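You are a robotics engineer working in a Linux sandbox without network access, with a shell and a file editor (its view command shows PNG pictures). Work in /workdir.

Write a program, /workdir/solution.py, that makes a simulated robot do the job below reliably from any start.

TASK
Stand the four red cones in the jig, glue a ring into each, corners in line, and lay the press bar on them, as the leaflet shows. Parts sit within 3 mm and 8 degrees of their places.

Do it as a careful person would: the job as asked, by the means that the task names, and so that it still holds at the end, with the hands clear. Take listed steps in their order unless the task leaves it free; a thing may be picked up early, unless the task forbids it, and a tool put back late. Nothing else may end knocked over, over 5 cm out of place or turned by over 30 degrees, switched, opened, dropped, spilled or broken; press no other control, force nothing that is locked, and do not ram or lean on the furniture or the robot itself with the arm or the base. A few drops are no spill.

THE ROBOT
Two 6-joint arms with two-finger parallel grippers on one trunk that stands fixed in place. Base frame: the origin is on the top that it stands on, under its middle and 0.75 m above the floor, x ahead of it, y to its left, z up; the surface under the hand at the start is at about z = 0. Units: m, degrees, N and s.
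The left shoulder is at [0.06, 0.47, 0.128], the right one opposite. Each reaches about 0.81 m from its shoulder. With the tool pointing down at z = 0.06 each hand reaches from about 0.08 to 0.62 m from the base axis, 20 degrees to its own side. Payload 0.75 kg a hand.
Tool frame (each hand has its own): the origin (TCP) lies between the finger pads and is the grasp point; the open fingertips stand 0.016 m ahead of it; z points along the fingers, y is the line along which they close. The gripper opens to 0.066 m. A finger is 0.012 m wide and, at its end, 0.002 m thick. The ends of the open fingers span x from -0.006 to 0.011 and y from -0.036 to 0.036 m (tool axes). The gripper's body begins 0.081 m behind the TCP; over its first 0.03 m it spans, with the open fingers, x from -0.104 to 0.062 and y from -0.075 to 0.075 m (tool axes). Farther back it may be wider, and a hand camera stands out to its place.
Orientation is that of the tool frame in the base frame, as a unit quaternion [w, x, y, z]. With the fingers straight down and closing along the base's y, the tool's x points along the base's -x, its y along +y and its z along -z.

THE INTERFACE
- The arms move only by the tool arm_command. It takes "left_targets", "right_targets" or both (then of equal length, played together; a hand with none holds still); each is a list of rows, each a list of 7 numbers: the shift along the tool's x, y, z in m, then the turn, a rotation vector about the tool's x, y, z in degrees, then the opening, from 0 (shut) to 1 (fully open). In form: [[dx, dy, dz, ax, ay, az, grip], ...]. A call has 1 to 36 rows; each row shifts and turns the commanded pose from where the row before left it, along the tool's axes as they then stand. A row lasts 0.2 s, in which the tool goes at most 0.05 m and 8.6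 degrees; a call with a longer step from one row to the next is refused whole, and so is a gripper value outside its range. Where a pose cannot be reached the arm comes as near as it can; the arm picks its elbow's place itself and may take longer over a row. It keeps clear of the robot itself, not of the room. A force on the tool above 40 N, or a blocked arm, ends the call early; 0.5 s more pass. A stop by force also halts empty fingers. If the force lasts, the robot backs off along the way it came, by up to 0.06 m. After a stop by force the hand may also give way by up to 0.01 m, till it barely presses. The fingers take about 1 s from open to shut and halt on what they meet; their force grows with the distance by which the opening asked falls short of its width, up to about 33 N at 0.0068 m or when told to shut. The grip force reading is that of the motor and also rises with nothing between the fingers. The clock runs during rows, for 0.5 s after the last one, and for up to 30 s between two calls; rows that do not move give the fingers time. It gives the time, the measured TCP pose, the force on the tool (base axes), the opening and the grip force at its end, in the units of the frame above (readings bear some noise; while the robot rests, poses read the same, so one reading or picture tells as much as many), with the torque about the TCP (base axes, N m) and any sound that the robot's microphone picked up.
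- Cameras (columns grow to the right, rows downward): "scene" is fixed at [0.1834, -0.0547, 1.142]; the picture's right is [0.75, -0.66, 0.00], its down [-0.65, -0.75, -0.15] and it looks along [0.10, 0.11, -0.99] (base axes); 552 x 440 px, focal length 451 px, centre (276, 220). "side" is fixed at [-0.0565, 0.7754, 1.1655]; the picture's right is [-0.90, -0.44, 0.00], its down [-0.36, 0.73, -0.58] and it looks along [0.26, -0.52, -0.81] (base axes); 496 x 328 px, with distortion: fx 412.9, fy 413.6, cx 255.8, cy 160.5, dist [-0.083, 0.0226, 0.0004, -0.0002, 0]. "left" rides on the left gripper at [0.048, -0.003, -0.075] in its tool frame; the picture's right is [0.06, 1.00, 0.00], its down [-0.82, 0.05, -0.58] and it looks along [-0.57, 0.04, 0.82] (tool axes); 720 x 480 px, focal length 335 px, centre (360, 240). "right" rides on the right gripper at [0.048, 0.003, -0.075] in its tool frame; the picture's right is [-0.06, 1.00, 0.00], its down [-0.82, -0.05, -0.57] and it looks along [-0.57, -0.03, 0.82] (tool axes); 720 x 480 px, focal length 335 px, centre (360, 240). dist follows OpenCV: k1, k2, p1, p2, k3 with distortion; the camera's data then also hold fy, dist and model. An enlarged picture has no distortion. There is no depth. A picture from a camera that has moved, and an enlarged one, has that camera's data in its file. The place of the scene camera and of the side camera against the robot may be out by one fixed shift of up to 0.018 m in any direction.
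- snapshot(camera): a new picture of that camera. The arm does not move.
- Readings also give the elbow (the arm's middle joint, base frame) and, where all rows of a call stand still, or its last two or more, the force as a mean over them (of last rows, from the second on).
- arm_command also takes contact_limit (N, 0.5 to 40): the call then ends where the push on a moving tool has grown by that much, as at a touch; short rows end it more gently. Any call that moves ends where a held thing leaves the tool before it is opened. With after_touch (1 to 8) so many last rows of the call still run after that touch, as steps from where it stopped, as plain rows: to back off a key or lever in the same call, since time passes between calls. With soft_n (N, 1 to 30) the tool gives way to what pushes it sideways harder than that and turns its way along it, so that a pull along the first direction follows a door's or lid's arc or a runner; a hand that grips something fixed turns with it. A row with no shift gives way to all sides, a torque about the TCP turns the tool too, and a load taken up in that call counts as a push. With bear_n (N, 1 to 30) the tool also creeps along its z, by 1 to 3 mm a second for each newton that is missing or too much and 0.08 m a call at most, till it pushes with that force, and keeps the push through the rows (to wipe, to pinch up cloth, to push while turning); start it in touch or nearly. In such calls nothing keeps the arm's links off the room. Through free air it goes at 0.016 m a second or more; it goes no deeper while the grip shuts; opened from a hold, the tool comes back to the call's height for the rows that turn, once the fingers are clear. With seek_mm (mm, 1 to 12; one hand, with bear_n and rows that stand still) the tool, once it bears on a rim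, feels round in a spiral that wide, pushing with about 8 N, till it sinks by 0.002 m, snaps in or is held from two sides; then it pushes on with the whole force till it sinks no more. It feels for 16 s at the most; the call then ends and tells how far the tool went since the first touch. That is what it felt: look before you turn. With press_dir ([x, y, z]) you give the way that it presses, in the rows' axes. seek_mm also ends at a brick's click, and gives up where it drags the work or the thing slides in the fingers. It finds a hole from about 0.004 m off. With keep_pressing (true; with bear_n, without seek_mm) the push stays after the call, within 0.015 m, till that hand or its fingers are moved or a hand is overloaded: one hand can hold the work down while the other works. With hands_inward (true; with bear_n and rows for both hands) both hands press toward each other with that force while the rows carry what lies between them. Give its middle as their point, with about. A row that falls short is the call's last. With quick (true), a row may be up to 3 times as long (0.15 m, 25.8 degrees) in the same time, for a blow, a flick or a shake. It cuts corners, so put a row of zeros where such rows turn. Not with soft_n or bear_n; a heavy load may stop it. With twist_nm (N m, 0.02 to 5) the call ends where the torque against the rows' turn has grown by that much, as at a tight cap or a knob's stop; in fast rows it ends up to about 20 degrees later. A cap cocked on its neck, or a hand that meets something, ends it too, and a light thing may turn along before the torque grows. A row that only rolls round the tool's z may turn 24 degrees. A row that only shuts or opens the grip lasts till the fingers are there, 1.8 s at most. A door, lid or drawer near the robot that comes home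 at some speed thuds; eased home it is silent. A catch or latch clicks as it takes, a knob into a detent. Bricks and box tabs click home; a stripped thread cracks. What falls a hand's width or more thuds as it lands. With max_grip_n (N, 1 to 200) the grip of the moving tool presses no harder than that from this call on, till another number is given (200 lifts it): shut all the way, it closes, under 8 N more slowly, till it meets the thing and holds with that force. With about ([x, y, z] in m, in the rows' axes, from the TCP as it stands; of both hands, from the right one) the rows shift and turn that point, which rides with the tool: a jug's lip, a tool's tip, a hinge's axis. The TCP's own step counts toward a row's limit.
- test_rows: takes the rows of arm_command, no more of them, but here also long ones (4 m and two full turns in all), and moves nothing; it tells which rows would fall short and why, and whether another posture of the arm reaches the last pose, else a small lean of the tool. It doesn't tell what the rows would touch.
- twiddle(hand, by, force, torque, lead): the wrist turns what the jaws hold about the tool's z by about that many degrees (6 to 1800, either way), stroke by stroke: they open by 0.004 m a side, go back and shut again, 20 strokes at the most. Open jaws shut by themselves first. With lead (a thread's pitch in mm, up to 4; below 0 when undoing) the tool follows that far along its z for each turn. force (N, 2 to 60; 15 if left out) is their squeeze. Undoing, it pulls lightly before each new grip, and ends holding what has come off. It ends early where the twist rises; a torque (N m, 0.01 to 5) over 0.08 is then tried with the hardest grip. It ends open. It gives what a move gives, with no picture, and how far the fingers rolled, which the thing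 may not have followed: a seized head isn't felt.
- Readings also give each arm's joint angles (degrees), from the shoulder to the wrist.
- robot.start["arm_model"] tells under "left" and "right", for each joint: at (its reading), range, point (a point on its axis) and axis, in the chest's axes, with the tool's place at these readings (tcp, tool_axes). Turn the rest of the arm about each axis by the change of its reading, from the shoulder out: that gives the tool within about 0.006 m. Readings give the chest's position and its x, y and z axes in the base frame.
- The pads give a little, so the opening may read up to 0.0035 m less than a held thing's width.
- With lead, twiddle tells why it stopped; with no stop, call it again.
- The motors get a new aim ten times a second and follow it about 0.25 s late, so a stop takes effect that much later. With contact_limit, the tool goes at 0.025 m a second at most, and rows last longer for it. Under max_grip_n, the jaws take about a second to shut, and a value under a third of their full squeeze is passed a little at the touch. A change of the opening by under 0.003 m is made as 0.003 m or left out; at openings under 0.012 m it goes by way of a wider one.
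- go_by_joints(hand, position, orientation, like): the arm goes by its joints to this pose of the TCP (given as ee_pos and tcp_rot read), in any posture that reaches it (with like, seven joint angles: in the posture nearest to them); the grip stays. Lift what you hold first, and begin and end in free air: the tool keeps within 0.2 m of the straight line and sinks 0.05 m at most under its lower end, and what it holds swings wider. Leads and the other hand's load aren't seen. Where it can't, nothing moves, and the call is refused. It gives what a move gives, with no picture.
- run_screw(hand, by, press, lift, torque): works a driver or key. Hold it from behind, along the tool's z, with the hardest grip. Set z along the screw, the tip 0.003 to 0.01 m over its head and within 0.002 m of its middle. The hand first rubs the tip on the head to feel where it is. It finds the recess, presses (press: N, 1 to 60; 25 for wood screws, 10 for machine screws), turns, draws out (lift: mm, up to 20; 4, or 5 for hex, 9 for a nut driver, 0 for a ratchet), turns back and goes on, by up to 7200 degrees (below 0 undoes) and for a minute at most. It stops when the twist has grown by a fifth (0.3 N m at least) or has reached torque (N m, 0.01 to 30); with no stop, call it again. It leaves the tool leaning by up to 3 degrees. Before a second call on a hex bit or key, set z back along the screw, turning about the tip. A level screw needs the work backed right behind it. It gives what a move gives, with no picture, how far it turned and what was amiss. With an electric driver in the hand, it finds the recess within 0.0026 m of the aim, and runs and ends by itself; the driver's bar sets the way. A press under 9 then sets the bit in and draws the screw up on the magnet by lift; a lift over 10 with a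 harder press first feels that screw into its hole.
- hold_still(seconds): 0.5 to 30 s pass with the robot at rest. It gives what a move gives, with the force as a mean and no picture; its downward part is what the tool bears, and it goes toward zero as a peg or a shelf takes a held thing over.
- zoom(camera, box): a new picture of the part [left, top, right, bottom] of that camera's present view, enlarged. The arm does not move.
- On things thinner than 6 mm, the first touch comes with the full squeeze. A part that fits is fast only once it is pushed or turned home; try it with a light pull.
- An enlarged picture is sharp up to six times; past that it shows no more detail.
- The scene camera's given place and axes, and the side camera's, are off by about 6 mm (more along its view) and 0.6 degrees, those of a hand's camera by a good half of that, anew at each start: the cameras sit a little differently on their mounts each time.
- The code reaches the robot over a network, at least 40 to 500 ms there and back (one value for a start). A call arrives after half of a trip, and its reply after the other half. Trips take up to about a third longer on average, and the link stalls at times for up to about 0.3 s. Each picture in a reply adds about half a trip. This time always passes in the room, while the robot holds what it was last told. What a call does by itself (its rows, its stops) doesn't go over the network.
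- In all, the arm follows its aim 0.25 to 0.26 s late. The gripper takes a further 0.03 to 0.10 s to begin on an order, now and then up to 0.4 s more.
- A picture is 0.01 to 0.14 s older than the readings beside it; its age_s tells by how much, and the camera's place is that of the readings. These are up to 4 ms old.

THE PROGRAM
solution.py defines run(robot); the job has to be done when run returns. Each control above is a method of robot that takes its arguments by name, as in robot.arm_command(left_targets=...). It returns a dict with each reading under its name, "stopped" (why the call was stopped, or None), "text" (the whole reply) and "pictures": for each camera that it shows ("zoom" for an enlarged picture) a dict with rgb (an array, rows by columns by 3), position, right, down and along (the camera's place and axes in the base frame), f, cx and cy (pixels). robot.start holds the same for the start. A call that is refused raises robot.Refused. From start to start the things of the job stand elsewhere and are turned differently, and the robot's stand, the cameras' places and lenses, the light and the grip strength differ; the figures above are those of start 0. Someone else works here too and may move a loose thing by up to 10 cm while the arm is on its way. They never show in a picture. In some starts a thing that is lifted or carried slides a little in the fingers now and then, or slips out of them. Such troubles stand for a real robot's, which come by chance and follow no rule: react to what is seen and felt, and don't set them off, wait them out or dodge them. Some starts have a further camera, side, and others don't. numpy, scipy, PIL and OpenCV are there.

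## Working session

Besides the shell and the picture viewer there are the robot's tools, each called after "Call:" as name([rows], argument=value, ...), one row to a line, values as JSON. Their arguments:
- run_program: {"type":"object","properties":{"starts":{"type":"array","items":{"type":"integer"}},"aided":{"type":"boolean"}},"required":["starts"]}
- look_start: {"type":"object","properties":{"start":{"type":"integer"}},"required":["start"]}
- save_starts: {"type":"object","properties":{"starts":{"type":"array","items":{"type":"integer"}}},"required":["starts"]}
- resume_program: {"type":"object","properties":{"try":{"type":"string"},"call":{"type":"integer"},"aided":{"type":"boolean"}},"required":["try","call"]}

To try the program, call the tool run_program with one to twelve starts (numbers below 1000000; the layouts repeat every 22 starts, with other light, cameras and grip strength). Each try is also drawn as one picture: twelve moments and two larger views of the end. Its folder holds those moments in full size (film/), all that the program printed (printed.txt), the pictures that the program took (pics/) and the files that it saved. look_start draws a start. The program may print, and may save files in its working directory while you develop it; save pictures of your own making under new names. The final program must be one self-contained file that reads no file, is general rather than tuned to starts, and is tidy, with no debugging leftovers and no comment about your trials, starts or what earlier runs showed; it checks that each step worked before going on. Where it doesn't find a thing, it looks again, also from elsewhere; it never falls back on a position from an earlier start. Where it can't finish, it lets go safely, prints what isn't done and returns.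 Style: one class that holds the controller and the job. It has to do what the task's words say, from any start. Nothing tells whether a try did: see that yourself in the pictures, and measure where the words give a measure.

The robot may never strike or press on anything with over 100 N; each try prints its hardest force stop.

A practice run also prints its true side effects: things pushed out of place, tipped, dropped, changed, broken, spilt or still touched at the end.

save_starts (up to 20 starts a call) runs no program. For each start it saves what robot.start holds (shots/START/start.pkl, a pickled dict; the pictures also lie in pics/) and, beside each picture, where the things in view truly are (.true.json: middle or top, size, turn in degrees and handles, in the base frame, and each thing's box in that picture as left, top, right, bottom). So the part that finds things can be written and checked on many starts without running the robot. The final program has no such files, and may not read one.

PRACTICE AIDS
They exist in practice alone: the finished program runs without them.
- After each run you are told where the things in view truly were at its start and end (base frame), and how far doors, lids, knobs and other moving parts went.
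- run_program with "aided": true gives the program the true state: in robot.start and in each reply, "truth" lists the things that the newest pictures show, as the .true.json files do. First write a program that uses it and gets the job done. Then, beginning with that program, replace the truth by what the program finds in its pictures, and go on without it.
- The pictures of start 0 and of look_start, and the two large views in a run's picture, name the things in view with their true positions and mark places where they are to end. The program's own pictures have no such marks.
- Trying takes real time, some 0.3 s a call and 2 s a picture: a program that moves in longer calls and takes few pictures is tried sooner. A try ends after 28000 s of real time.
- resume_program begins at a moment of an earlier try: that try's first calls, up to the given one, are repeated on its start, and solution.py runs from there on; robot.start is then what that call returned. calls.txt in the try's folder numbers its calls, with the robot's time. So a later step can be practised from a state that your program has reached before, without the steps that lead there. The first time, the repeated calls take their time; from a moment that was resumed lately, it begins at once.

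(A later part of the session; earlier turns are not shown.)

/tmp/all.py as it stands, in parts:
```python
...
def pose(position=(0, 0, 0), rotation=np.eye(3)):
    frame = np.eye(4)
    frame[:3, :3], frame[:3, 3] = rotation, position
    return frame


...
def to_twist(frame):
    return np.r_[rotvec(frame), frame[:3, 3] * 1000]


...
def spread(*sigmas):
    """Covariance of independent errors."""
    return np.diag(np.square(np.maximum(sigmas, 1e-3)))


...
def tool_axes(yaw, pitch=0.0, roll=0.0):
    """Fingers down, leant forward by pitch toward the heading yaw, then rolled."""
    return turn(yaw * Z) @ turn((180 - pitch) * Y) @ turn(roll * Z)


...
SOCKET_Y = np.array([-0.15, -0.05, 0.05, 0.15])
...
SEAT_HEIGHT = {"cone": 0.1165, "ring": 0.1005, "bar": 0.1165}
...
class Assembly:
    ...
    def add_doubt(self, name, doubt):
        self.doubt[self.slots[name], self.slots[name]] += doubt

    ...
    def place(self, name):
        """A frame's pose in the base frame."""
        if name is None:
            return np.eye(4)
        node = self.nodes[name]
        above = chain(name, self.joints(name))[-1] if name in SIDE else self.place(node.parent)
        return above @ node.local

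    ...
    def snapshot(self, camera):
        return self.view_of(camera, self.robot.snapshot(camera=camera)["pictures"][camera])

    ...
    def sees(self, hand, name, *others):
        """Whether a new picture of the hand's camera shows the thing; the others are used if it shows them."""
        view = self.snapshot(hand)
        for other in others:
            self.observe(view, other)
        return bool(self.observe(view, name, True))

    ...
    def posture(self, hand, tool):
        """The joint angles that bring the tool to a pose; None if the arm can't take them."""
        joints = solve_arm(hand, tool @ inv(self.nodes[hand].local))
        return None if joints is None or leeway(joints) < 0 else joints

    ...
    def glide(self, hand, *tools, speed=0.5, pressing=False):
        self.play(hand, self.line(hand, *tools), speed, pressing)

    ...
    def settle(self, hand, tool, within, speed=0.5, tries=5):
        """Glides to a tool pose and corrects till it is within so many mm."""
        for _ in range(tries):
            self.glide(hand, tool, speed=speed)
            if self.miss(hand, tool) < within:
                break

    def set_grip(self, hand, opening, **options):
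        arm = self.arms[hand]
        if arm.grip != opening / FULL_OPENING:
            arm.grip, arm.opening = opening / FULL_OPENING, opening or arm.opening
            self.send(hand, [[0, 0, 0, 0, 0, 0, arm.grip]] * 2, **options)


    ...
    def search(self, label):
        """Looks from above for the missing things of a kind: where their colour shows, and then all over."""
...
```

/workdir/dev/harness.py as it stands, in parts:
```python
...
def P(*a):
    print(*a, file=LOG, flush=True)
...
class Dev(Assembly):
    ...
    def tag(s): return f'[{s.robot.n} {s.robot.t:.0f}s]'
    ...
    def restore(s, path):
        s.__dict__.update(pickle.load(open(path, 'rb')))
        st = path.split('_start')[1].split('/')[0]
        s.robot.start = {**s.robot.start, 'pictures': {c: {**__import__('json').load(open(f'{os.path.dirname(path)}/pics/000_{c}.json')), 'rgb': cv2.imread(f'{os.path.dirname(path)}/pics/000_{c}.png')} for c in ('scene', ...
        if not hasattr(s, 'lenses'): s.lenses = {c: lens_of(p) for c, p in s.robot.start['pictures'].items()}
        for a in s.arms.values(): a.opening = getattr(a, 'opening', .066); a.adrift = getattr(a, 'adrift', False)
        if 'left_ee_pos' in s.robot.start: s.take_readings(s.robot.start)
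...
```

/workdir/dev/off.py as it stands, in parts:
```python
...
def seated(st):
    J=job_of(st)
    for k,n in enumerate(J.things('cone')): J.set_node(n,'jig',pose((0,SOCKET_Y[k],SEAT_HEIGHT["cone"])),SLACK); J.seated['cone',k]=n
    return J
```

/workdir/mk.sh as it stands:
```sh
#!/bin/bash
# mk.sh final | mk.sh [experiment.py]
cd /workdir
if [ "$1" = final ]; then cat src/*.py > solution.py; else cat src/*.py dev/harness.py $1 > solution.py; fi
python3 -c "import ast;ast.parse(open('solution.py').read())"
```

```bash
cd /workdir; for d in runs/04[134]*; do echo -n "$(basename $d) "; ./lg $(basename $d) | grep "spot scene jig" | sed 's/.*\] \(0\.[0-9]*\|1.00\) .*/\1/' | tr '\n' ' '; echo -n " | t_prep "; ./lg $(basename $d) | grep -m1 "CHECKPOINT.*prepare" | cut -d']' -f1; done | paste - - ; echo
```

```text
041_start11 0.58 0.46 0.61 0.88  | t_prep [30 33s	041_start12 0.59 0.57 0.57 0.91  | t_prep [36 36s
041_start20 0.41 0.53 0.55 0.74  | t_prep [30 36s	041_start22  | t_prep [67 80s
041_start23 0.64 0.64 0.93  | t_prep [29 32s	041_start24 0.60 0.43 0.91  | t_prep [29 35s
041_start25 0.42 0.58 0.57 0.91  | t_prep [30 31s	041_start26 0.56 0.51 0.81  | t_prep [29 31s
041_start27 0.57 0.42 0.84  | t_prep [29 38s	041_start28 0.49 0.61 0.94  | t_prep [29 33s
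041_start29 0.56 0.45 0.90  | t_prep [29 40s	041_start30 0.83  | t_prep [27 31s
043_start0 0.46 0.52 0.53 0.83  | t_prep 043_start1 0.61 0.64 0.59 0.91  | t_prep 043_start10 0.43 0.62 0.90  | t_prep 043_start11 0.58 0.45 0.62 0.88  | t_prep 043_start2 0.45 0.58 0.57 0.89  | t_prep 043_start3 0.47 0.59 0.90  | t_prep 043_start4 0.45 0.59 0.90  | t_prep 043_start5 0.45 0.62 0.63 0.91  | t_prep 043_start6 0.49 0.59 0.58 0.92  | t_prep 043_start7 0.46 0.60 0.62 0.88  | t_prep 043_start8 0.51 0.43 0.85  | t_prep 043_start9 0.44 0.60 0.92  | t_prep 044_start11 0.58 0.46 0.61 0.89  | t_prep [30 34s	044_start28 0.48 0.61 0.94  | t_prep [29 33s
044_start30 0.82  | t_prep [27 31s	044_start31 0.43 0.58 0.56 0.90  | t_prep [38 52s
044_start32 0.46 0.63 0.61 0.89  | t_prep [30 35s	044_start33 0.51 0.43 0.81  | t_prep [29 32s
044_start34 0.57 0.42 0.58 0.88  | t_prep [30 31s	044_start35 0.42 0.56 0.52 0.84  | t_prep [30 47s
044_start36 0.44 0.56 0.93  | t_prep [37 42s	044_start37 0.60  | t_prep [52 110s
044_start38 0.59 0.46 0.60 0.95  | t_prep [37 51s	044_start39 0.55 0.43 0.88  | t_prep [29 30s
```

```bash
cd /workdir; for s in 31 33 11 28 35 38; do echo "=== $s"; ./lg 044_start$s 150 | grep -E "== (search|put_back|glue_ring|lay_bar)|FOUND|FORGET|TROUBLE|STOP|AGE.*needed 0|SEAT ring|SEAT bar|GLUE" ; done
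```

```text
=== 31
[23 6s] == search ['cone']
[133 212s] == glue_ring [3]
[154 272s] GLUE 3 area 473 pic 154
 STOP stopped in row 25 (right hand): the held thing left the tool; the commanded pose is now the measured one | time_s: 302.8 / left_ee_pos: [0.2862,
[167 303s] FORGET ring 2
[167 303s] !! TROUBLE the ring 2 slipped out of the fingers
[177 312s] == search ['ring']
[181 323s] FOUND ring 2 [150.21 -49.11 8.02] on jig [-84.32 29.44 7.55] tilt 0 head -9 rest True
[181 323s] == put_back ['ring', 0]
[198 368s] == glue_ring [3]
[218 418s] GLUE 3 area 549 pic 218
[236 457s] AGE s3 44.9 needed 0
[239 461s] SEAT ring 2 [0.3 1. -0. -0. 0.7 1.] True
[242 461s] == glue_ring [2]
[263 518s] GLUE 2 area 492 pic 263
[282 554s] AGE s2 42.1 needed 0
[285 558s] SEAT ring 3 [0.9 -0.3 0.2 0.4 0.4 1.] True
[290 558s] == glue_ring [1]
[311 616s] GLUE 1 area 649 pic 311
[328 650s] AGE s1 41.1 needed 0
[331 654s] SEAT ring 4 [0.3 -0.1 0. 0.1 0.6 1.5] True
[333 654s] == glue_ring [0]
[354 710s] GLUE 0 area 623 pic 354
[370 742s] AGE s0 39.1 needed 0
[373 746s] SEAT ring 1 [-0.9 -0.2 -0.1 -0.8 1.1 2.1] True
[375 746s] == lay_bar []
[406 796s] SEAT bar [-0.2 0.3 0.1 0. 1.8 0.4] True
=== 33
[106 147s] == glue_ring [3]
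[128 200s] GLUE 3 area 187 pic 128
[144 224s] AGE s3 30.7 needed 0
[147 227s] SEAT ring 4 [-0.5 0.1 0.1 -0.1 -0.7 1.2] True
[148 227s] == glue_ring [2]
[173 275s] GLUE 2 area 305 pic 173
 STOP stopped in row 19 (right hand): the held thing left the tool; the commanded pose is now the measured one | time_s: 297.4 / left_ee_pos: [0.2779,
[185 297s] FORGET ring 1
[185 297s] !! TROUBLE the ring 1 slipped out of the fingers
[190 305s] == search ['ring']
[194 310s] FOUND ring 1 [74.59 -99.51 8.85] on jig [-216.46 -65.97 9.34] tilt 180 head -141 rest False
[194 310s] == put_back ['ring', 0]
[210 355s] FORGET ring 1
[213 360s] == search ['ring']
[217 363s] FOUND ring 1 [268.1 -415.8 8.01] on jig [-21.62 -381.94 8.52] tilt 0 head -78 rest True
[217 363s] == glue_ring [2]
[240 417s] GLUE 2 area 575 pic 240
[257 442s] AGE s2 32.6 needed 0
[260 445s] SEAT ring 2 [-0.8 0.2 -0.3 -0.2 -0.3 0.8] True
[261 445s] == glue_ring [1]
[282 490s] GLUE 1 area 619 pic 282
[299 516s] AGE s1 32.1 needed 0
[302 519s] SEAT ring 1 [-0.4 -0.2 -0.5 -0.1 -0.1 1.1] True
[303 519s] == glue_ring [0]
[323 565s] GLUE 0 area 619 pic 323
[339 596s] AGE s0 37.7 needed 0
[342 599s] SEAT ring 3 [0.3 0.4 -0.1 0.3 0.2 1.2] True
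[343 599s] == lay_bar []
[377 634s] SEAT bar [0. 0.5 -0.1 -0.3 0.8 1.5] True
=== 11
[111 154s] == glue_ring [3]
 STOP stopped in row 3 (right hand): the force on the tool passed its limit at 40 N (the readings are from after the stop); the commanded pose is now 
[141 209s] !! TROUBLE the right arm was stopped: stopped in row 3 (right hand): the force on the tool passed its limit at 40 N (the readings are from 
[149 229s] == glue_ring [3]
[169 274s] GLUE 3 area 570 pic 169
[187 301s] AGE s3 35.3 needed 0
[190 304s] SEAT ring 4 [-0.2 0.6 -0.7 -0.6 0.1 1.8] True
[192 304s] == glue_ring [2]
[214 354s] GLUE 2 area 333 pic 214
[232 382s] AGE s2 35.2 needed 0
[235 385s] SEAT ring 3 [0.4 0.6 -0. 0.1 0.2 1.6] True
[237 385s] == glue_ring [1]
[260 437s] GLUE 1 area 470 pic 260
[278 464s] AGE s1 33.8 needed 0
[281 467s] SEAT ring 1 [-1.2 0.2 -0.1 -1.1 1.7 3.6] True
[282 467s] == glue_ring [0]
[307 520s] GLUE 0 area 732 pic 307
[323 549s] AGE s0 35.9 needed 0
[326 552s] SEAT ring 2 [0.3 1.2 -0.8 -0.2 0.3 1.7] True
[327 552s] == lay_bar []
[368 595s] SEAT bar [0.3 0.1 0.2 0.9 1.9 0.8] True
=== 28
[113 158s] == glue_ring [3]
[138 222s] GLUE 3 area 425 pic 138
[155 248s] AGE s3 32.5 needed 0
[158 251s] SEAT ring 3 [-0.2 0.5 -0.4 -0.6 -0.5 1.3] True
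[159 251s] == glue_ring [2]
[188 310s] GLUE 2 area 451 pic 188
[205 339s] AGE s2 37.6 needed 0
[208 342s] SEAT ring 4 [0.3 0.6 0.2 0.3 0.2 1.3] True
[209 342s] == glue_ring [1]
[236 402s] GLUE 1 area 699 pic 236
[253 434s] AGE s1 40.3 needed 0
[256 437s] SEAT ring 2 [-0.5 -0.1 0.4 -0.1 -1. 0.8] True
[257 437s] == glue_ring [0]
[285 506s] GLUE 0 area 582 pic 285
[301 532s] AGE s0 36.6 needed 0
[304 535s] SEAT ring 1 [0.4 0.8 -0. -0. 0.1 1.5] True
[305 535s] == lay_bar []
 STOP stopped in row 3 (right hand): the held thing left the tool; the commanded pose is now the measured one | time_s: 552.6 / left_ee_pos: [0.2952, 
[316 553s] FORGET bar
[316 553s] !! TROUBLE the bar slipped out of the fingers
[321 560s] == search ['bar']
[325 566s] FOUND bar [430.8 -55.67 24.02] on jig [143.81 19.66 23.98] tilt 0 head 52 rest True
[325 566s] == put_back ['bar', 0]
[343 597s] == lay_bar []
[376 634s] SEAT bar [0.6 0.1 0.3 0.4 0.3 0.] True
=== 35
[122 208s] == glue_ring [3]
[144 274s] GLUE 3 area 50 pic 144
[156 307s] GLUE 3 area 253 pic 156
[163 325s] FORGET ring 4
[177 351s] AGE s3 50.5 needed 0
[180 355s] SEAT ring 2 [0.1 0.2 0.1 0.4 0.3 1.] True
[183 355s] == glue_ring [2]
[206 414s] GLUE 2 area 416 pic 206
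[224 450s] AGE s2 43.1 needed 0
[227 454s] SEAT ring 1 [1.1 1.1 0.1 -0.4 0.4 1.4] True
[229 454s] == glue_ring [1]
[252 512s] GLUE 1 area 577 pic 252
[268 545s] AGE s1 40.8 needed 0
[271 549s] SEAT ring 3 [-0.2 0.2 0.2 0.4 -0.4 0.9] True
[273 549s] == glue_ring [0]
[295 610s] GLUE 0 area 576 pic 295
[311 642s] AGE s0 39.9 needed 0
[314 646s] SEAT ring 4 [0.7 0.1 -1.4 -0.8 0.7 0.7] True
[315 646s] == lay_bar []
[421 782s] SEAT bar [0.4 1.1 -0.2 -0. 0.2 0.5] True
=== 38
[22 6s] == search ['bottle']
[121 211s] == glue_ring [3]
[142 271s] GLUE 3 area 502 pic 142
[159 301s] AGE s3 36.2 needed 0
[162 304s] SEAT ring 4 [-0.4 -0.7 -0. -0.1 0.1 0.9] True
[164 304s] == glue_ring [2]
[184 355s] GLUE 2 area 582 pic 184
[200 387s] AGE s2 38.5 needed 0
[203 390s] SEAT ring 3 [-1.6 1.4 1. 0.3 -0.5 0.6] True
[205 390s] == glue_ring [1]
[229 452s] GLUE 1 area 690 pic 229
[246 486s] AGE s1 41.3 needed 0
[249 490s] SEAT ring 2 [1.1 0. -0.7 0.4 0.1 0.8] True
[251 490s] == glue_ring [0]
[271 547s] GLUE 0 area 685 pic 271
[288 578s] AGE s0 38.4 needed 0
[291 582s] SEAT ring 1 [0.1 0. -0.8 0.1 -0.3 0.8] True
[293 582s] == lay_bar []
[337 642s] SEAT bar [0.2 -0.4 -0.1 -0. 1.2 0.5] True
```

```bash
cd /workdir; rng() { ./lg $1 ${4:-200} | awk -v a=$2 -v b=$3 '{ if (match($0,/^\[[0-9]+/)) {k=substr($0,2,RLENGTH-1)+0}; if (k>=a && k<=b) print}'; }; rng 044_start11 270 281 | grep -v route; echo; rng 044_start31 363 373 | grep -v route
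```

```text
[270 454s] grip right 0 {'max_grip_n': 12} 0.057 12.6
[271 455s] r q [23. -18. 145. 19. 52. -92.] dq [-0. -5.2 -2.9 -2.6 7.6 3.8] e [0.12 0.24 0.01 -0.12 -0.13 0.61] flip [0 0 -1 0 1 1] mm [-0. 0. -1.] w 57.0
[271 455s] AT ring 1 [-56.03 -156.29 -70.58] rot [-0.24 0.25 14.26] miss 1.4 F [0.8, 0.7, -3.8]
[272 455s] fit right ring 1 sh 0.90 n 142 odd 1 d [0.1 0.1 0. 1.4 0.3 -0.3] local [118.8 -119.4 -15. 7. -0.6 29.] 
[272 455s] CHECKPOINT 272_pick call 272
 offsets {'left': array([1.4 , -0.55, 0.13, -4.45, -2.41, -0.38]), 'right': array([-0.49, -0.24, 0.09, 0.47, -1.8 , 3.])}
[272 455s] AGE s1 24.7 needed 6
[273 459s] r q [55. 9. 90. 8. 68. -36.] dq [32.5 27.4 -55.6 -10.6 16.4 56.2] e [-0.2 -0.12 0.07 -1.01 0.31 0.3] flip [0 1 0 0 0 0] mm [3.1 -3.9 -0.2] w 57.0
[274 459s] fit right jig sh 0.90 n 60 odd 0 d [0.1 0.1 -0.2 0.1 -0.5 -0.2] local 
[274 459s] fit right cone 1 sh 0.89 n 62 odd 9 d [0. -0.3 -0. -1.6 -0.6 -1.3] local [-0. 0.3 -119.9 0. -49.8 117.4] 
[274 459s] MISS right camera cone 3
[274 459s] MISS right camera cone 4
[274 459s] fit right ring 1 sh 0.92 n 146 odd 15 d [-0.1 -0.2 0.2 0. -0.3 -1.2] local [118.6 -119.6 -15.3 7.6 -0.7 30.1] 
[275 461s] r q [56. 11. 92. 9. 64. -36.] dq [0.1 1.4 3. 1.4 -4.2 -0.8] e [0.41 0.25 -0.79 -0.5 0.14 0.43] flip [1 0 1 1 -1 -1] mm [0.3 3.4 2.3] w 57.0
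[275 461s] AT ring 1 [0.55 3.59 22.25] rot [0.06 -0.51 0.11] miss 4.5 F [0.6, -0.7, 2.2]
[276 462s] r q [55. 11. 93. 9. 64. -37.] dq [-0.4 -0.3 0.8 0.5 -0.1 -0.4] e [-0.32 0.4 -0.09 0.39 0.12 -0.38] flip [-1 -1 0 0 0 0] mm [1.3 -0.4 -2.5] w 57.0
[276 462s] AT ring 1 [1.05 -0.43 17.45] rot [-0.14 0.46 -0.03] miss 3.2 F [3.7, 6.8, 0.3]
[277 462s] fit right jig sh 0.87 n 89 odd 1 d [-0.1 -0. -0. 0.1 -0.9 0.1] local 
[277 462s] fit right cone 1 sh 0.90 n 69 odd 6 d [0.1 -0.2 0. -0.8 -0.5 -0.] local [-0.1 0.3 -119.9 0. -49.7 117.5] 
[277 462s] MISS right camera cone 3
[277 462s] MISS right camera cone 4
[277 462s] fit right ring 1 sh 0.91 n 143 odd 4 d [-0.4 0.3 -0.1 -0.1 -0.3 -0.5] local [118.4 -119.1 -15.3 8. -0.6 30.6] 
[278 464s] r q [56. 11. 95. 9. 61. -37.] dq [0.4 0.1 2.2 -0.3 -3. -0.1] e [0.11 -0.21 0.28 0.23 -0.14 -0.11] flip [1 1 0 -1 0 0] mm [-1.8 0.1 0.2] w 57.0
[278 464s] AT ring 1 [-1.84 0.27 5.72] rot [0.16 0.12 0.12] miss 2.0 F [1.1, 1.0, 4.3]
[278 464s] AGE s1 33.8 needed 0
[279 465s] grip right 0.066 {} 0.0657 0.1
[280 467s] r q [55. 7. 91. 9. 70. -37.] dq [-1.1 -4.3 -4.4 -0.3 8.8 0.3] e [-0.12 -0.03 0.55 0.08 -0.18 0.15] flip [-1 -1 -1 0 1 1] mm [-0.3 -1.7 -2.9] w 65.9
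[281 467s] fit right jig sh 0.80 n 110 odd 0 d [-0.1 -0. -0. 0.1 -0.7 -0.3] local 
[281 467s] fit right cone 1 sh 0.75 n 77 odd 3 d [-0. -0.1 0. -0.6 -0.2 -0.7] local [-0.1 0.3 -119.9 0.1 -49.6 117.5] 
[281 467s] MISS right camera cone 4
[281 467s] MISS right camera cone 3
[281 467s] MISS right camera ring 4
[281 467s] MISS right camera ring 3
[281 467s] fit right ring 1 sh 0.86 n 112 odd 7 d [-1.3 0.1 -0.1 -1.1 1.6 3.9] local [-1.2 0.2 -0.1 -1.1 -48.3 104.1] 
[281 467s] SEAT ring 1 [-1.2 0.2 -0.1 -1.1 1.7 3.6] True
[281 467s] CHECKPOINT 281_glue_ring call 281
 offsets {'left': array([1.39, -0.55, 0.14, -4.45, -2.42, -0.38]), 'right': array([-0.48, -0.3 , 0.13, 0.47, -1.83, 3.])}

[363 730s] grip right 0 {'max_grip_n': 12} 0.057 9.9
[364 731s] r q [82. -3. 130. 16. 43. -54.] dq [0. -4.2 -2.3 -2.3 6.2 3.] e [-0.03 -0.29 0.34 -0.4 0.12 0.27] flip [0 -1 -1 -1 1 1] mm [0.7 -2.5 -0.3] w 57.0
[364 731s] AT ring 1 [-165.75 -22.06 -71.37] rot [-0.31 -0.26 35.08] miss 2.9 F [-0.3, -0.9, -4.2]
[365 731s] fit right ring 1 sh 0.89 n 147 odd 1 d [0.5 0.1 0.5 -0.8 0.9 -0.4] local [119.6 -119.4 -15.5 10. -0.4 26.6] 
[365 731s] CHECKPOINT 365_pick call 365
 offsets {'left': array([-0.19, 0.44, -0.08, 1.98, 0.19, 0.23]), 'right': array([-0.76, -0.31, 0.18, 2.9 , -0.83, -0.51])}
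[365 731s] AGE s0 28.4 needed 6
[366 735s] r q [47. -17. 120. 12. 67. -47.] dq [-34.8 -13.9 -10.4 -4.4 23.8 7.9] e [-0.55 0.25 0.23 0.63 -0.04 -0.52] flip [-1 1 0 0 0 0] mm [0.5 -0.8 -2.2] w 57.0
[367 735s] fit right cone 1 sh 0.92 n 56 odd 3 d [0.1 0.1 0.2 -0.7 0. -2.4] local [-0.1 0.1 -60.1 -0.3 -150.1 116.4] 
[367 735s] MISS right camera cone 2
[367 735s] MISS right camera cone 3
[367 735s] MISS right camera cone 4
[367 735s] fit right ring 1 sh 0.92 n 157 odd 56 d [4.6 -0.1 0.3 0.1 0.8 -5.] local [121.8 -122.4 -11. 10.4 -0.5 31.7] 
[368 739s] r q [50. -14. 120. 8. 66. -42.] dq [3.2 3.2 0.3 -4.3 -1. 4.2] e [-0.11 -0.04 -0.37 0.17 -0.13 0.22] flip [1 0 1 0 -1 0] mm [1.5 1.7 2.3] w 57.0
[368 739s] AT ring 1 [1.5 2.04 22.04] rot [0.53 -0.18 -0.38] miss 3.6 F [1.2, 1.0, 3.2]
[369 739s] fit right cone 1 sh 0.95 n 70 odd 0 d [0. -0. 0. -0.3 0.1 -0.1] local [-0.1 0.1 -60.1 -0.3 -150. 116.4] 
[369 739s] MISS right camera cone 2
[369 739s] MISS right camera cone 3
[369 739s] fit right cone 4 sh 0.76 n 66 odd 3 d [-0.2 0.4 -0.2 -0.4 0.3 1.3] local [-0.2 -0.1 -119.8 -0. -49.7 116.6] 
[369 739s] fit right ring 1 sh 0.92 n 157 odd 0 d [-0.2 0.2 -0.1 -0.1 -0.1 0.1] local [121.7 -122.1 -11. 10.5 -0.4 31.6] 
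[370 742s] r q [50. -13. 123. 8. 62. -42.] dq [0. 0.6 3.1 0.3 -3.9 -0.9] e [0.38 -0.09 -0.04 -0.33 0.03 0.74] flip [0 0 0 1 0 -1] mm [-0.8 0.5 0.6] w 57.0
[370 742s] AT ring 1 [-0.77 0.51 3.82] rot [-0.09 -0.17 -0.23] miss 1.3 F [1.3, -0.4, 3.7]
[370 742s] AGE s0 39.1 needed 0
[371 743s] grip right 0.066 {} 0.066 0.1
[372 746s] r q [49. -17. 117. 7. 73. -43.] dq [-1.4 -4.1 -6.9 -0.4 11.1 0.2] e [-0.3 -0.3 0.29 -0.3 0.12 0.54] flip [-1 -1 -1 -1 1 1] mm [0.7 -3. -0.3] w 66.0
[373 746s] fit right jig sh 0.76 n 106 odd 2 d [-0.3 -0.2 -0.2 0.9 -1.4 -1.4] local 
[373 746s] fit right cone 1 sh 0.82 n 89 odd 1 d [0.1 0. -0. -0.5 0.2 -0.8] local [-0.1 0.1 -60. -0.3 -150.1 116.3] 
[373 746s] MISS right camera cone 4
[373 746s] MISS right camera cone 3
[373 746s] MISS right camera cone 2
[373 746s] fit right ring 2 sh 0.72 n 29 odd 0 d [0. 0. -0. 0.1 -0. 0.1] local [-0.1 -0. 0. 0.2 150.4 101.] 
[373 746s] MISS right camera ring 3
[373 746s] fit right ring 4 sh 0.86 n 60 odd 6 d [-0.2 0. -0. 0.2 0.5 1.] local [-0.1 0. 0. 0.1 -49.6 101.] 
[373 746s] fit right ring 1 sh 0.85 n 115 odd 3 d [-0.9 -0.2 -0.1 -0.8 1.1 2.2] local [-0.9 -0.2 -0.1 -0.8 -148.9 102.6] 
[373 746s] SEAT ring 1 [-0.9 -0.2 -0.1 -0.8 1.1 2.1] True
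[373 746s] CHECKPOINT 373_glue_ring call 373
 offsets {'left': array([-0.19, 0.45, -0.08, 1.99, 0.19, 0.23]), 'right': array([-0.77, -0.29, 0.16, 2.91, -0.81, -0.52])}
```

```bash
cd /workdir; cat > dev/ringstat.py <<'EOF'
import glob,re,sys,numpy as np
np.set_printoptions(precision=1,suppress=True)
R=[]
for pat in sys.argv[1:]:
  for f in sorted(glob.glob(f'runs/{pat}*/log.txt')):
    at=None
    for l in open(f):
        if ' AT ring' in l:
            v=re.findall(r'\[([^\[\]]*)\]',l); at=np.array(v[1].split(),float),np.array(v[2].split(),float)
        if ' fit ' in l and at is None: pass
        m=re.search(r'fit \w+ +(ring \d) .*local \[([^\]]*)\]',l)
        if m: loc=np.array(m[2].split(),float)
        if ' SEAT ring' in l and at is not None:
            s=np.array(re.findall(r'\[([^\[\]]*)\]',l)[1].split(),float)
            y=loc[4]-min([-150,-50,50,150],key=lambda k:abs(k-loc[4]))
            R.append([*at[0],*at[1],loc[3],y,s[5],np.hypot(s[0],s[1])]); at=None
            if R[-1][8]>1.9: print(f.split('/')[1],l[:12],np.array(R[-1]))
R=np.array(R); print(len(R)); lat=np.hypot(R[:,0],R[:,1]); fin=np.hypot(R[:,6],R[:,7])
print('believed lat',np.percentile(lat,[25,50,75,90,100]),'final lat',np.percentile(fin,[25,50,75,90,100]),'z',np.percentile(R[:,8],[5,25,50,75,90,100]))
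print('mean at',R[:,:3].mean(0),'mean final',R[:,6:9].mean(0))
print(np.corrcoef(R[:,0],R[:,6])[0,1],np.corrcoef(R[:,1],R[:,7])[0,1],np.corrcoef(fin,R[:,8])[0,1],np.corrcoef(lat,R[:,8])[0,1],np.corrcoef(R[:,2],R[:,8])[0,1])
for a,b in ((0,.7),(.7,1.2),(1.2,1.7),(1.7,9)):
    k=(lat>=a)&(lat<b); print(a,b,k.sum(),'final lat',fin[k].mean().round(2),fin[k].max().round(1),'z',R[k,8].mean().round(2),R[k,8].max())
EOF
python3 dev/ringstat.py 039 041 044
```

```text
039_start11 [210 334s]   [ 0.2 -0.4  8.4 -0.1 -0.1  0.2  0.1  0.6  2.2  0.9]
039_start12 [290 437s]   [ 0.5 -0.6  3.5 -0.6 -0.   0.1  0.3  0.3  2.1  1.6]
039_start19 [175 288s]   [-0.3  0.6  9.6 -0.1 -0.1 -0.3  0.1  0.7  2.1  1.4]
044_start11 [281 467s]   [-1.8  0.3  5.7  0.2  0.1  0.1 -1.1  1.7  3.6  1.2]
044_start31 [373 746s]   [-0.8  0.5  3.8 -0.1 -0.2 -0.2 -0.8  1.1  2.1  0.9]
117
believed lat [0.6 0.8 1.2 1.7 3.6] final lat [0.3 0.5 0.8 1.  2. ] z [0.6 0.8 1.1 1.5 1.8 3.6]
mean at [ 0.1 -0.2  8.5] mean final [-0.  -0.1  1.2]
0.18843832851090664 0.04300976225398967 0.11502083357408215 0.005256151481460465 -0.31574692332974413
0 0.7 48 final lat 0.59 1.3 z 1.22 2.2
0.7 1.2 39 final lat 0.58 1.4 z 1.12 2.1
1.2 1.7 21 final lat 0.64 1.1 z 1.06 1.9
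1.7 9 9 final lat 0.43 2.0 z 1.4 3.6
```

```bash
cd /workdir; for s in 39 30 34 35; do echo == $s; ./lg 044_start$s 170 | grep -E "AT ring|SEAT ring|GLUE|SEAT bar" | awk '/AT ring/ && !/SEAT/ {last=$0; next} /SEAT ring/ {print last} {print}'; done; ./lg 044_start39 170 | grep -E "fit .* ring" | tail -12
```

```text
== 39
[144 208s] GLUE 3 area 324 pic 144
[162 235s] AT ring 2 [0.73 -0.56 10.79] rot [0.12 -0.1 60.1] miss 2.0 F [-4.7, -9.1, -1.6]
[165 238s] SEAT ring 2 [-0.5 0.8 0.1 -0.9 -0.2 1.1] True
[189 281s] GLUE 2 area 406 pic 189
[206 307s] AT ring 1 [2.09 0.25 8.68] rot [-0.16 -0.01 59.76] miss 3.1 F [4.9, 7.4, 2.5]
[209 311s] SEAT ring 1 [0.3 0.3 -0.5 0.2 0.1 0.9] True
[233 356s] GLUE 1 area 587 pic 233
[250 381s] AT ring 3 [-1.43 0.2 10.86] rot [-0.04 -0.06 0.15] miss 1.6 F [0.6, -0.1, 1.1]
[253 384s] SEAT ring 3 [-3.1 -1.1 -0.2 -0.2 0.3 -0.2] True
[277 433s] GLUE 0 area 607 pic 277
[294 461s] AT ring 4 [0.17 -1.41 8.67] rot [-0.28 0.03 -60.13] miss 1.6 F [0.7, 0.0, 2.0]
[297 464s] SEAT ring 4 [0.3 -0.1 -0. 0.6 -0.4 1.1] True
[335 504s] SEAT bar [-0.5 0.3 0.1 0.7 -0.7 2.2] True
== 30
[136 212s] GLUE 3 area 391 pic 136
[158 240s] AT ring 1 [-0.28 -0.52 7.02] rot [-0.24 0.09 -0.28] miss 2.3 F [-3.8, -7.8, 0.5]
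[161 243s] SEAT ring 1 [0.3 -0.6 -1. 0.2 -0. 1.2] True
[184 289s] GLUE 2 area 566 pic 184
[201 313s] AT ring 4 [-0.83 0.57 2.49] rot [-0.16 0.07 0.] miss 2.4 F [5.5, 8.5, 2.4]
[204 316s] SEAT ring 4 [-2. 0.6 -0. -0.5 1.2 1.8] True
[227 364s] GLUE 1 area 645 pic 227
[245 393s] AT ring 2 [0.22 -0.67 9.9] rot [-0.12 -0.05 -119.97] miss 0.9 F [1.3, 0.2, 2.1]
[248 396s] SEAT ring 2 [-0.1 -0.8 -0.4 -0.2 -0.5 1.6] True
[271 449s] GLUE 0 area 720 pic 271
[288 474s] AT ring 3 [0.82 0.3 10.21] rot [-0.08 -0.48 60.27] miss 1.0 F [0.5, 0.0, 1.9]
[291 477s] SEAT ring 3 [-0.1 -0.1 -0.5 -0.2 -0.3 1.1] True
[328 516s] SEAT bar [0.4 0.3 0.2 0.1 0.2 2.] True
== 34
[140 210s] GLUE 3 area 486 pic 140
[156 234s] AT ring 1 [-1.04 0.4 10.03] rot [0.13 0.13 119.96] miss 1.9 F [0.8, 1.5, 2.4]
[159 236s] SEAT ring 1 [1.6 0.9 -1.3 0.5 -0.1 0.7] True
[181 278s] GLUE 2 area 482 pic 181
[197 301s] AT ring 3 [-0.07 0.15 3.96] rot [-0.07 -0.02 59.86] miss 1.6 F [0.2, 1.1, 1.6]
[200 304s] SEAT ring 3 [0.1 0.9 -0. 0.1 0.1 0.8] True
[228 353s] GLUE 1 area 731 pic 228
[244 377s] AT ring 4 [0.97 -0.45 9.73] rot [-0.15 -0.05 -0.41] miss 1.4 F [-0.1, 0.0, 2.5]
[247 380s] SEAT ring 4 [0.8 0.8 -1.2 -0.1 -0.2 1.1] True
[273 430s] GLUE 0 area 559 pic 273
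[289 456s] AT ring 2 [-0.25 -0.33 10.07] rot [0.11 0.03 120.13] miss 0.7 F [0.7, -0.1, 2.5]
[292 459s] SEAT ring 2 [-0.1 0.2 -0.4 -1.2 0.4 0.6] True
[324 491s] SEAT bar [0.3 0.5 0.1 0.6 0.1 1.] True
== 35
[144 274s] GLUE 3 area 50 pic 144
[156 307s] GLUE 3 area 253 pic 156
[177 351s] AT ring 2 [0.87 -0.15 7.17] rot [-0.31 0.13 59.79] miss 2.2 F [5.6, 11.4, 0.9]
[180 355s] SEAT ring 2 [0.1 0.2 0.1 0.4 0.3 1.] True
[206 414s] GLUE 2 area 416 pic 206
[224 450s] AT ring 1 [0.42 -0.52 6.63] rot [-0.06 -0.14 -0.15] miss 0.8 F [4.0, 9.9, 2.0]
[227 454s] SEAT ring 1 [1.1 1.1 0.1 -0.4 0.4 1.4] True
[252 512s] GLUE 1 area 577 pic 252
[268 545s] AT ring 3 [0.7 -0.09 11.33] rot [0.11 0.05 -60.01] miss 0.9 F [1.5, 2.2, 2.2]
[271 549s] SEAT ring 3 [-0.2 0.2 0.2 0.4 -0.4 0.9] True
[295 610s] GLUE 0 area 576 pic 295
[311 642s] AT ring 4 [-0.68 0.28 9.26] rot [0.13 -0.54 120.12] miss 1.3 F [1.1, 0.5, 1.5]
[314 646s] SEAT ring 4 [0.7 0.1 -1.4 -0.8 0.7 0.7] True
[421 782s] SEAT bar [0.4 1.1 -0.2 -0. 0.2 0.5] True
[249 378s] fit right ring 3 sh 0.82 n 89 odd 0 d [-0.1 -0. 0. 0. 0.1 -0.] local [102.5 -104.1 -39. 14.7 -0.3 22.] 
[253 384s] fit right ring 2 sh 0.88 n 23 odd 0 d [-0. 0.1 0. -0. -0. -0.3] local [-0.1 0. 60. -0. 150.4 100.9] 
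[253 384s] fit right ring 1 sh 0.67 n 31 odd 0 d [0. -0. -0. 0. -0. 0.2] local [0. -0. 60. 0. 50. 100.6] 
[253 384s] fit right ring 3 sh 0.61 n 66 odd 3 d [-3.1 -1.1 -0.2 -0.2 0.3 -0.2] local [-3.1 -1.1 -0.2 -0.2 -49.7 100.3] 
[255 384s] fit scene ring 4 sh 1.00 n 29 odd 0 d [0. -0. 0.4 -0.7 0.3 -0.] local 
[281 444s] fit right ring 4 sh 1.00 n 137 odd 1 d [-0.1 -0.2 -0.4 2.2 -0.4 0.] local 
[283 445s] fit right ring 4 sh 0.98 n 150 odd 0 d [-0. -0. -0. 0.3 -0.3 -0.1] local 
[286 448s] fit right ring 4 sh 0.91 n 193 odd 0 d [-0.1 -0.1 0. 0.2 -0. 0.] local 
[289 451s] fit right ring 4 sh 0.94 n 178 odd 0 d [-0.5 -0.4 0.1 -0.1 0.4 0.1] local [-170. 45.2 -21.3 1.1 -0.1 28.1] 
[291 456s] fit right ring 4 sh 0.89 n 169 odd 0 d [0.2 0.3 -0. -0. 0.1 0.] local [-169.8 45.2 -21.9 1.1 -0.2 28.1] 
[293 458s] fit right ring 4 sh 0.88 n 167 odd 0 d [0.1 0.3 0. 0. -0. 0.1] local [-169.7 45.2 -22.3 1.1 -0.2 28.1] 
[297 464s] fit right ring 4 sh 0.88 n 122 odd 1 d [0.3 -0.1 -0. 0.6 -0.5 1.2] local [0.2 -0.3 -60. -0.1 -150.8 101.6] 
```

```bash
cd /workdir; cat dev/x12.py | head -30; cat > dev/x14.py <<'EOF'
def main(job):
    job.restore('/workdir/runs/044_start11/cp_281_glue_ring.pkl'); hand = 'right'; name = 'ring 1'
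    def truth():
        job.robot.snapshot(camera='scene')
        P(job.tag(), 'TRUTH', [(t['centre'], t['tilt'], t['yaw']) for t in job.robot.truth or [] if 'ring' in t['name'] and abs(t['centre'][1] + .08) < .02 and t['centre'][2] > .05])
    def look():
        job.add_doubt(name, spread(2, 2, 3, 2, 2, 2)); job.sees(hand, name, 'jig', job.seated['cone', 1]); P(job.tag(), 'POSE', to_twist(job.nodes[name].local))
    truth(); look(); back = job.place(hand)
    seat = job.place('jig') @ pose((0, SOCKET_Y[1], SEAT_HEIGHT['ring']))
    R = tool_axes(90, 0) if job.posture(hand, pose(seat[:3, 3] + .05 * Z, tool_axes(90, 0))) is not None else back[:3, :3]
    job.set_grip(hand, .04)
    for depth in (.004, .010):
        tip = lambda z: pose(seat[:3, 3] + z * Z, R) @ pose((-.004, 0, -.016))
        job.settle(hand, tip(.03), 1.5); job.settle(hand, tip(.014), 1)
        job.glide(hand, tip(.008 - depth), speed=.2); P(job.tag(), 'F', job.robot.last[hand + '_wrist_force'], (job.place(hand) - tip(0))[:3, 3] * 1e3)
        job.robot.snapshot(camera=hand); truth()
        job.glide(hand, tip(.03), pressing=True); job.glide(hand, back); look(); truth()
EOF
./mk.sh dev/x14.py
```

```text
# ---- test drops: the harness opens the fingers somewhere along a carry
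RNG = np.random.default_rng(int(time.time() * 1000) % 100000 + os.getpid())
Dev.armed = None      # share of the next loaded swing at which the fingers open
_swing = Dev.swing
def swing(s, hand, goal):
    a = s.arms[hand]
    if a.load and s.wants_drop(a.load):
        out = s.line(hand, *a.way_out); way = s.route(hand, out[-1], goal)
        path = np.vstack([out, way]); n = len(paced(hand, path, GRIPS[label_of(a.load)].pace))
        s.armed = max(1, int(RNG.uniform(.08, 1) * n))
    _swing(s, hand, goal)
Dev.swing = swing
_send = Dev.send
def send(s, hand, rows, **kw):
    a = s.arms[hand]
    if s.armed is not None and a.load:
        if s.armed >= len(rows) and len(rows) == 36: s.armed -= 36
        else:
            k = min(s.armed, len(rows) - 1); s.armed = None
            rows = [list(r) for r in rows[:k + 2]]
            for r in rows[k:]: r[6] = 1.0
            s.take_readings(s.robot.arm_command(**{hand + '_targets': rows})); s.restart_command(hand); a.grip = 1.0; a.opening = FULL_OPENING
            name = a.load; s.dropped = (name, s.place(name)); P(s.tag(), ' DROP', name, s.place(name)[:3, 3] * 1e3, 'tilt', round(angle_between(s.place(name)[:3, 2], Z)))
            s.slipped(hand) if hasattr(s, 'slipped') else None
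            a.load, s.last_let_go = None, s.clock
            s.forget(name); raise RuntimeError(f"the {name} slipped out of the fingers")
    _send(s, hand, rows, **kw)
Dev.send = send
def main(job):
    job.wants_drop = lambda name: False
```

Call:
resume_program(try="044_start11", call=281, aided=true)

```text
start 11: the program ran to its end; ended at 480 s after 12 calls; force stops 2, the hardest at 40 N; side effects: jig ring is still touched; picture: runs/045_start11/film.png
truly, at the start (base frame, m): red cone middle [0.27, 0.284, 0.018], turned 95.0 degrees; cream ring middle [0.175, 0.004, 0.008], turned -75.0 degrees; red cone middle [0.27, 0.396, 0.018], turned 86.0 degrees; cream ring middle [0.283, -0.444, 0.008], turned 128.0 degrees; red cone middle [0.4, 0.286, 0.018], turned 84.0 degrees; cream ring middle [0.434, -0.365, 0.008], turned 8.0 degrees; red cone middle [0.4, 0.394, 0.018], turned 93.0 degrees; cream ring middle [0.228, -0.336, 0.008], turned 105.0 degrees; press bar middle [0.398, -0.008, 0.024], turned -96.0 degrees; gel glue bottle middle [0.356, -0.274, 0.054], turned -108.0 degrees
truly, at the end (base frame, m): red cone middle [0.283, 0.12, 0.067], turned 89.0 degrees; cream ring middle [0.175, 0.004, 0.008], turned -75.0 degrees; red cone middle [0.283, -0.08, 0.067], turned -30.0 degrees; cream ring middle [0.283, 0.02, 0.109], turned 150.0 degrees; red cone middle [0.283, 0.02, 0.067], turned -30.0 degrees; cream ring middle [0.283, 0.12, 0.109], turned 30.0 degrees; red cone middle [0.283, -0.18, 0.067], turned 31.0 degrees; cream ring middle [0.281, -0.078, 0.111], turned 90.0 degrees; press bar middle [0.398, -0.008, 0.024], turned -96.0 degrees; gel glue bottle middle [0.36, -0.256, 0.054], turned -95.0 degrees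; leaflet middle [0.594, 0.008, 0.133], turned -89.0 degrees
hand, rows[first:first + 36])
    ~~~~~~~~~^^^^^^^^^^^^^^^^^^^^^^^^^^^^^^
  File "solution.py", line 1315, in send
    raise RuntimeError(f"the {hand} arm was stopped: {stopped or 'out of reach'}")
RuntimeError: the right arm was stopped: stopped in row 2 (right hand): the force on the tool passed its limit at 40 N (the readings are from after the stop); the commanded pose is now the measured one
```

```bash
cd /workdir; wc -l src/*.py; cat mk.sh; cat src/a_head.py src/b_geom.py
```

```text
   16 src/a_head.py
   82 src/b_geom.py
  176 src/c_models.py
  293 src/d_vision.py
  138 src/e_arm.py
  696 src/f_core.py
  538 src/g_job.py
 1939 total
#!/bin/bash
# mk.sh final | mk.sh [experiment.py]
cd /workdir
if [ "$1" = final ]; then cat src/*.py > solution.py; else cat src/*.py dev/harness.py $1 > solution.py; fi
python3 -c "import ast;ast.parse(open('solution.py').read())"
"""Stand four cones in the jig, glue a ring into each and lay the press bar on them.

Every part is found by fitting the edges of a solid model to the pictures. The same fits
calibrate the arms, whose readings differ from where the hands truly are.
Lengths are in metres, angles in degrees; a twist is three degrees and three millimetres.
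"""
import itertools
from collections import Counter
from functools import partial
from types import SimpleNamespace as Record

import cv2
import numpy as np
from scipy.spatial import ConvexHull, KDTree
from scipy.spatial.transform import Rotation

# ---------------------------------------------------------------- geometry

X, Y, Z = np.eye(3)
inv = np.linalg.inv
norm = np.linalg.norm


def turn(vector):
    """Rotation matrix of a rotation vector."""
    return Rotation.from_rotvec(np.asarray(vector, float), degrees=True).as_matrix()


def rotvec(matrix):
    return Rotation.from_matrix(matrix[:3, :3]).as_rotvec(degrees=True)


def pose(position=(0, 0, 0), rotation=np.eye(3)):
    frame = np.eye(4)
    frame[:3, :3], frame[:3, 3] = rotation, position
    return frame


def spin(vector):
    return pose(rotation=turn(vector))


def carry(frame, points):
    return np.asarray(points) @ frame[:3, :3].T + frame[:3, 3]


def from_twist(twist):
    return pose(np.asarray(twist[3:]) / 1000, turn(twist[:3]))


def to_twist(frame):
    return np.r_[rotvec(frame), frame[:3, 3] * 1000]


def adjoint(frame):
    """Maps a small twist from the given frame into its parent."""
    rotation = frame[:3, :3]
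    lever = np.cross(frame[:3, 3] * 1000 * np.pi / 180, rotation.T).T
    return np.block([[rotation, np.zeros((3, 3))], [lever, rotation]])


def spread(*sigmas):
    """Covariance of independent errors."""
    return np.diag(np.square(np.maximum(sigmas, 1e-3)))


def heading(vector):
    return np.degrees(np.arctan2(vector[1], vector[0]))


def angle_between(a, b):
    return np.degrees(np.arctan2(norm(np.cross(a, b)), np.dot(a, b)))


def wrap(angle, period=360.0):
    return (angle + period / 2) % period - period / 2


def tool_axes(yaw, pitch=0.0, roll=0.0):
    """Fingers down, leant forward by pitch toward the heading yaw, then rolled."""
    return turn(yaw * Z) @ turn((180 - pitch) * Y) @ turn(roll * Z)


def raised(frame, height):
    return pose(height * Z) @ frame


def ramp(value, low, high):
    return np.clip((value - low) / (high - low), 0, 1)


def between(first, last, count):
    """So many poses along the straight way from the first to the last, which is among them."""
    shift, swing = last[:3, 3] - first[:3, 3], rotvec(inv(first) @ last)
    return [pose(first[:3, 3] + share * shift, first[:3, :3] @ turn(share * swing))
            for share in np.arange(1, count + 1) / count]
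```

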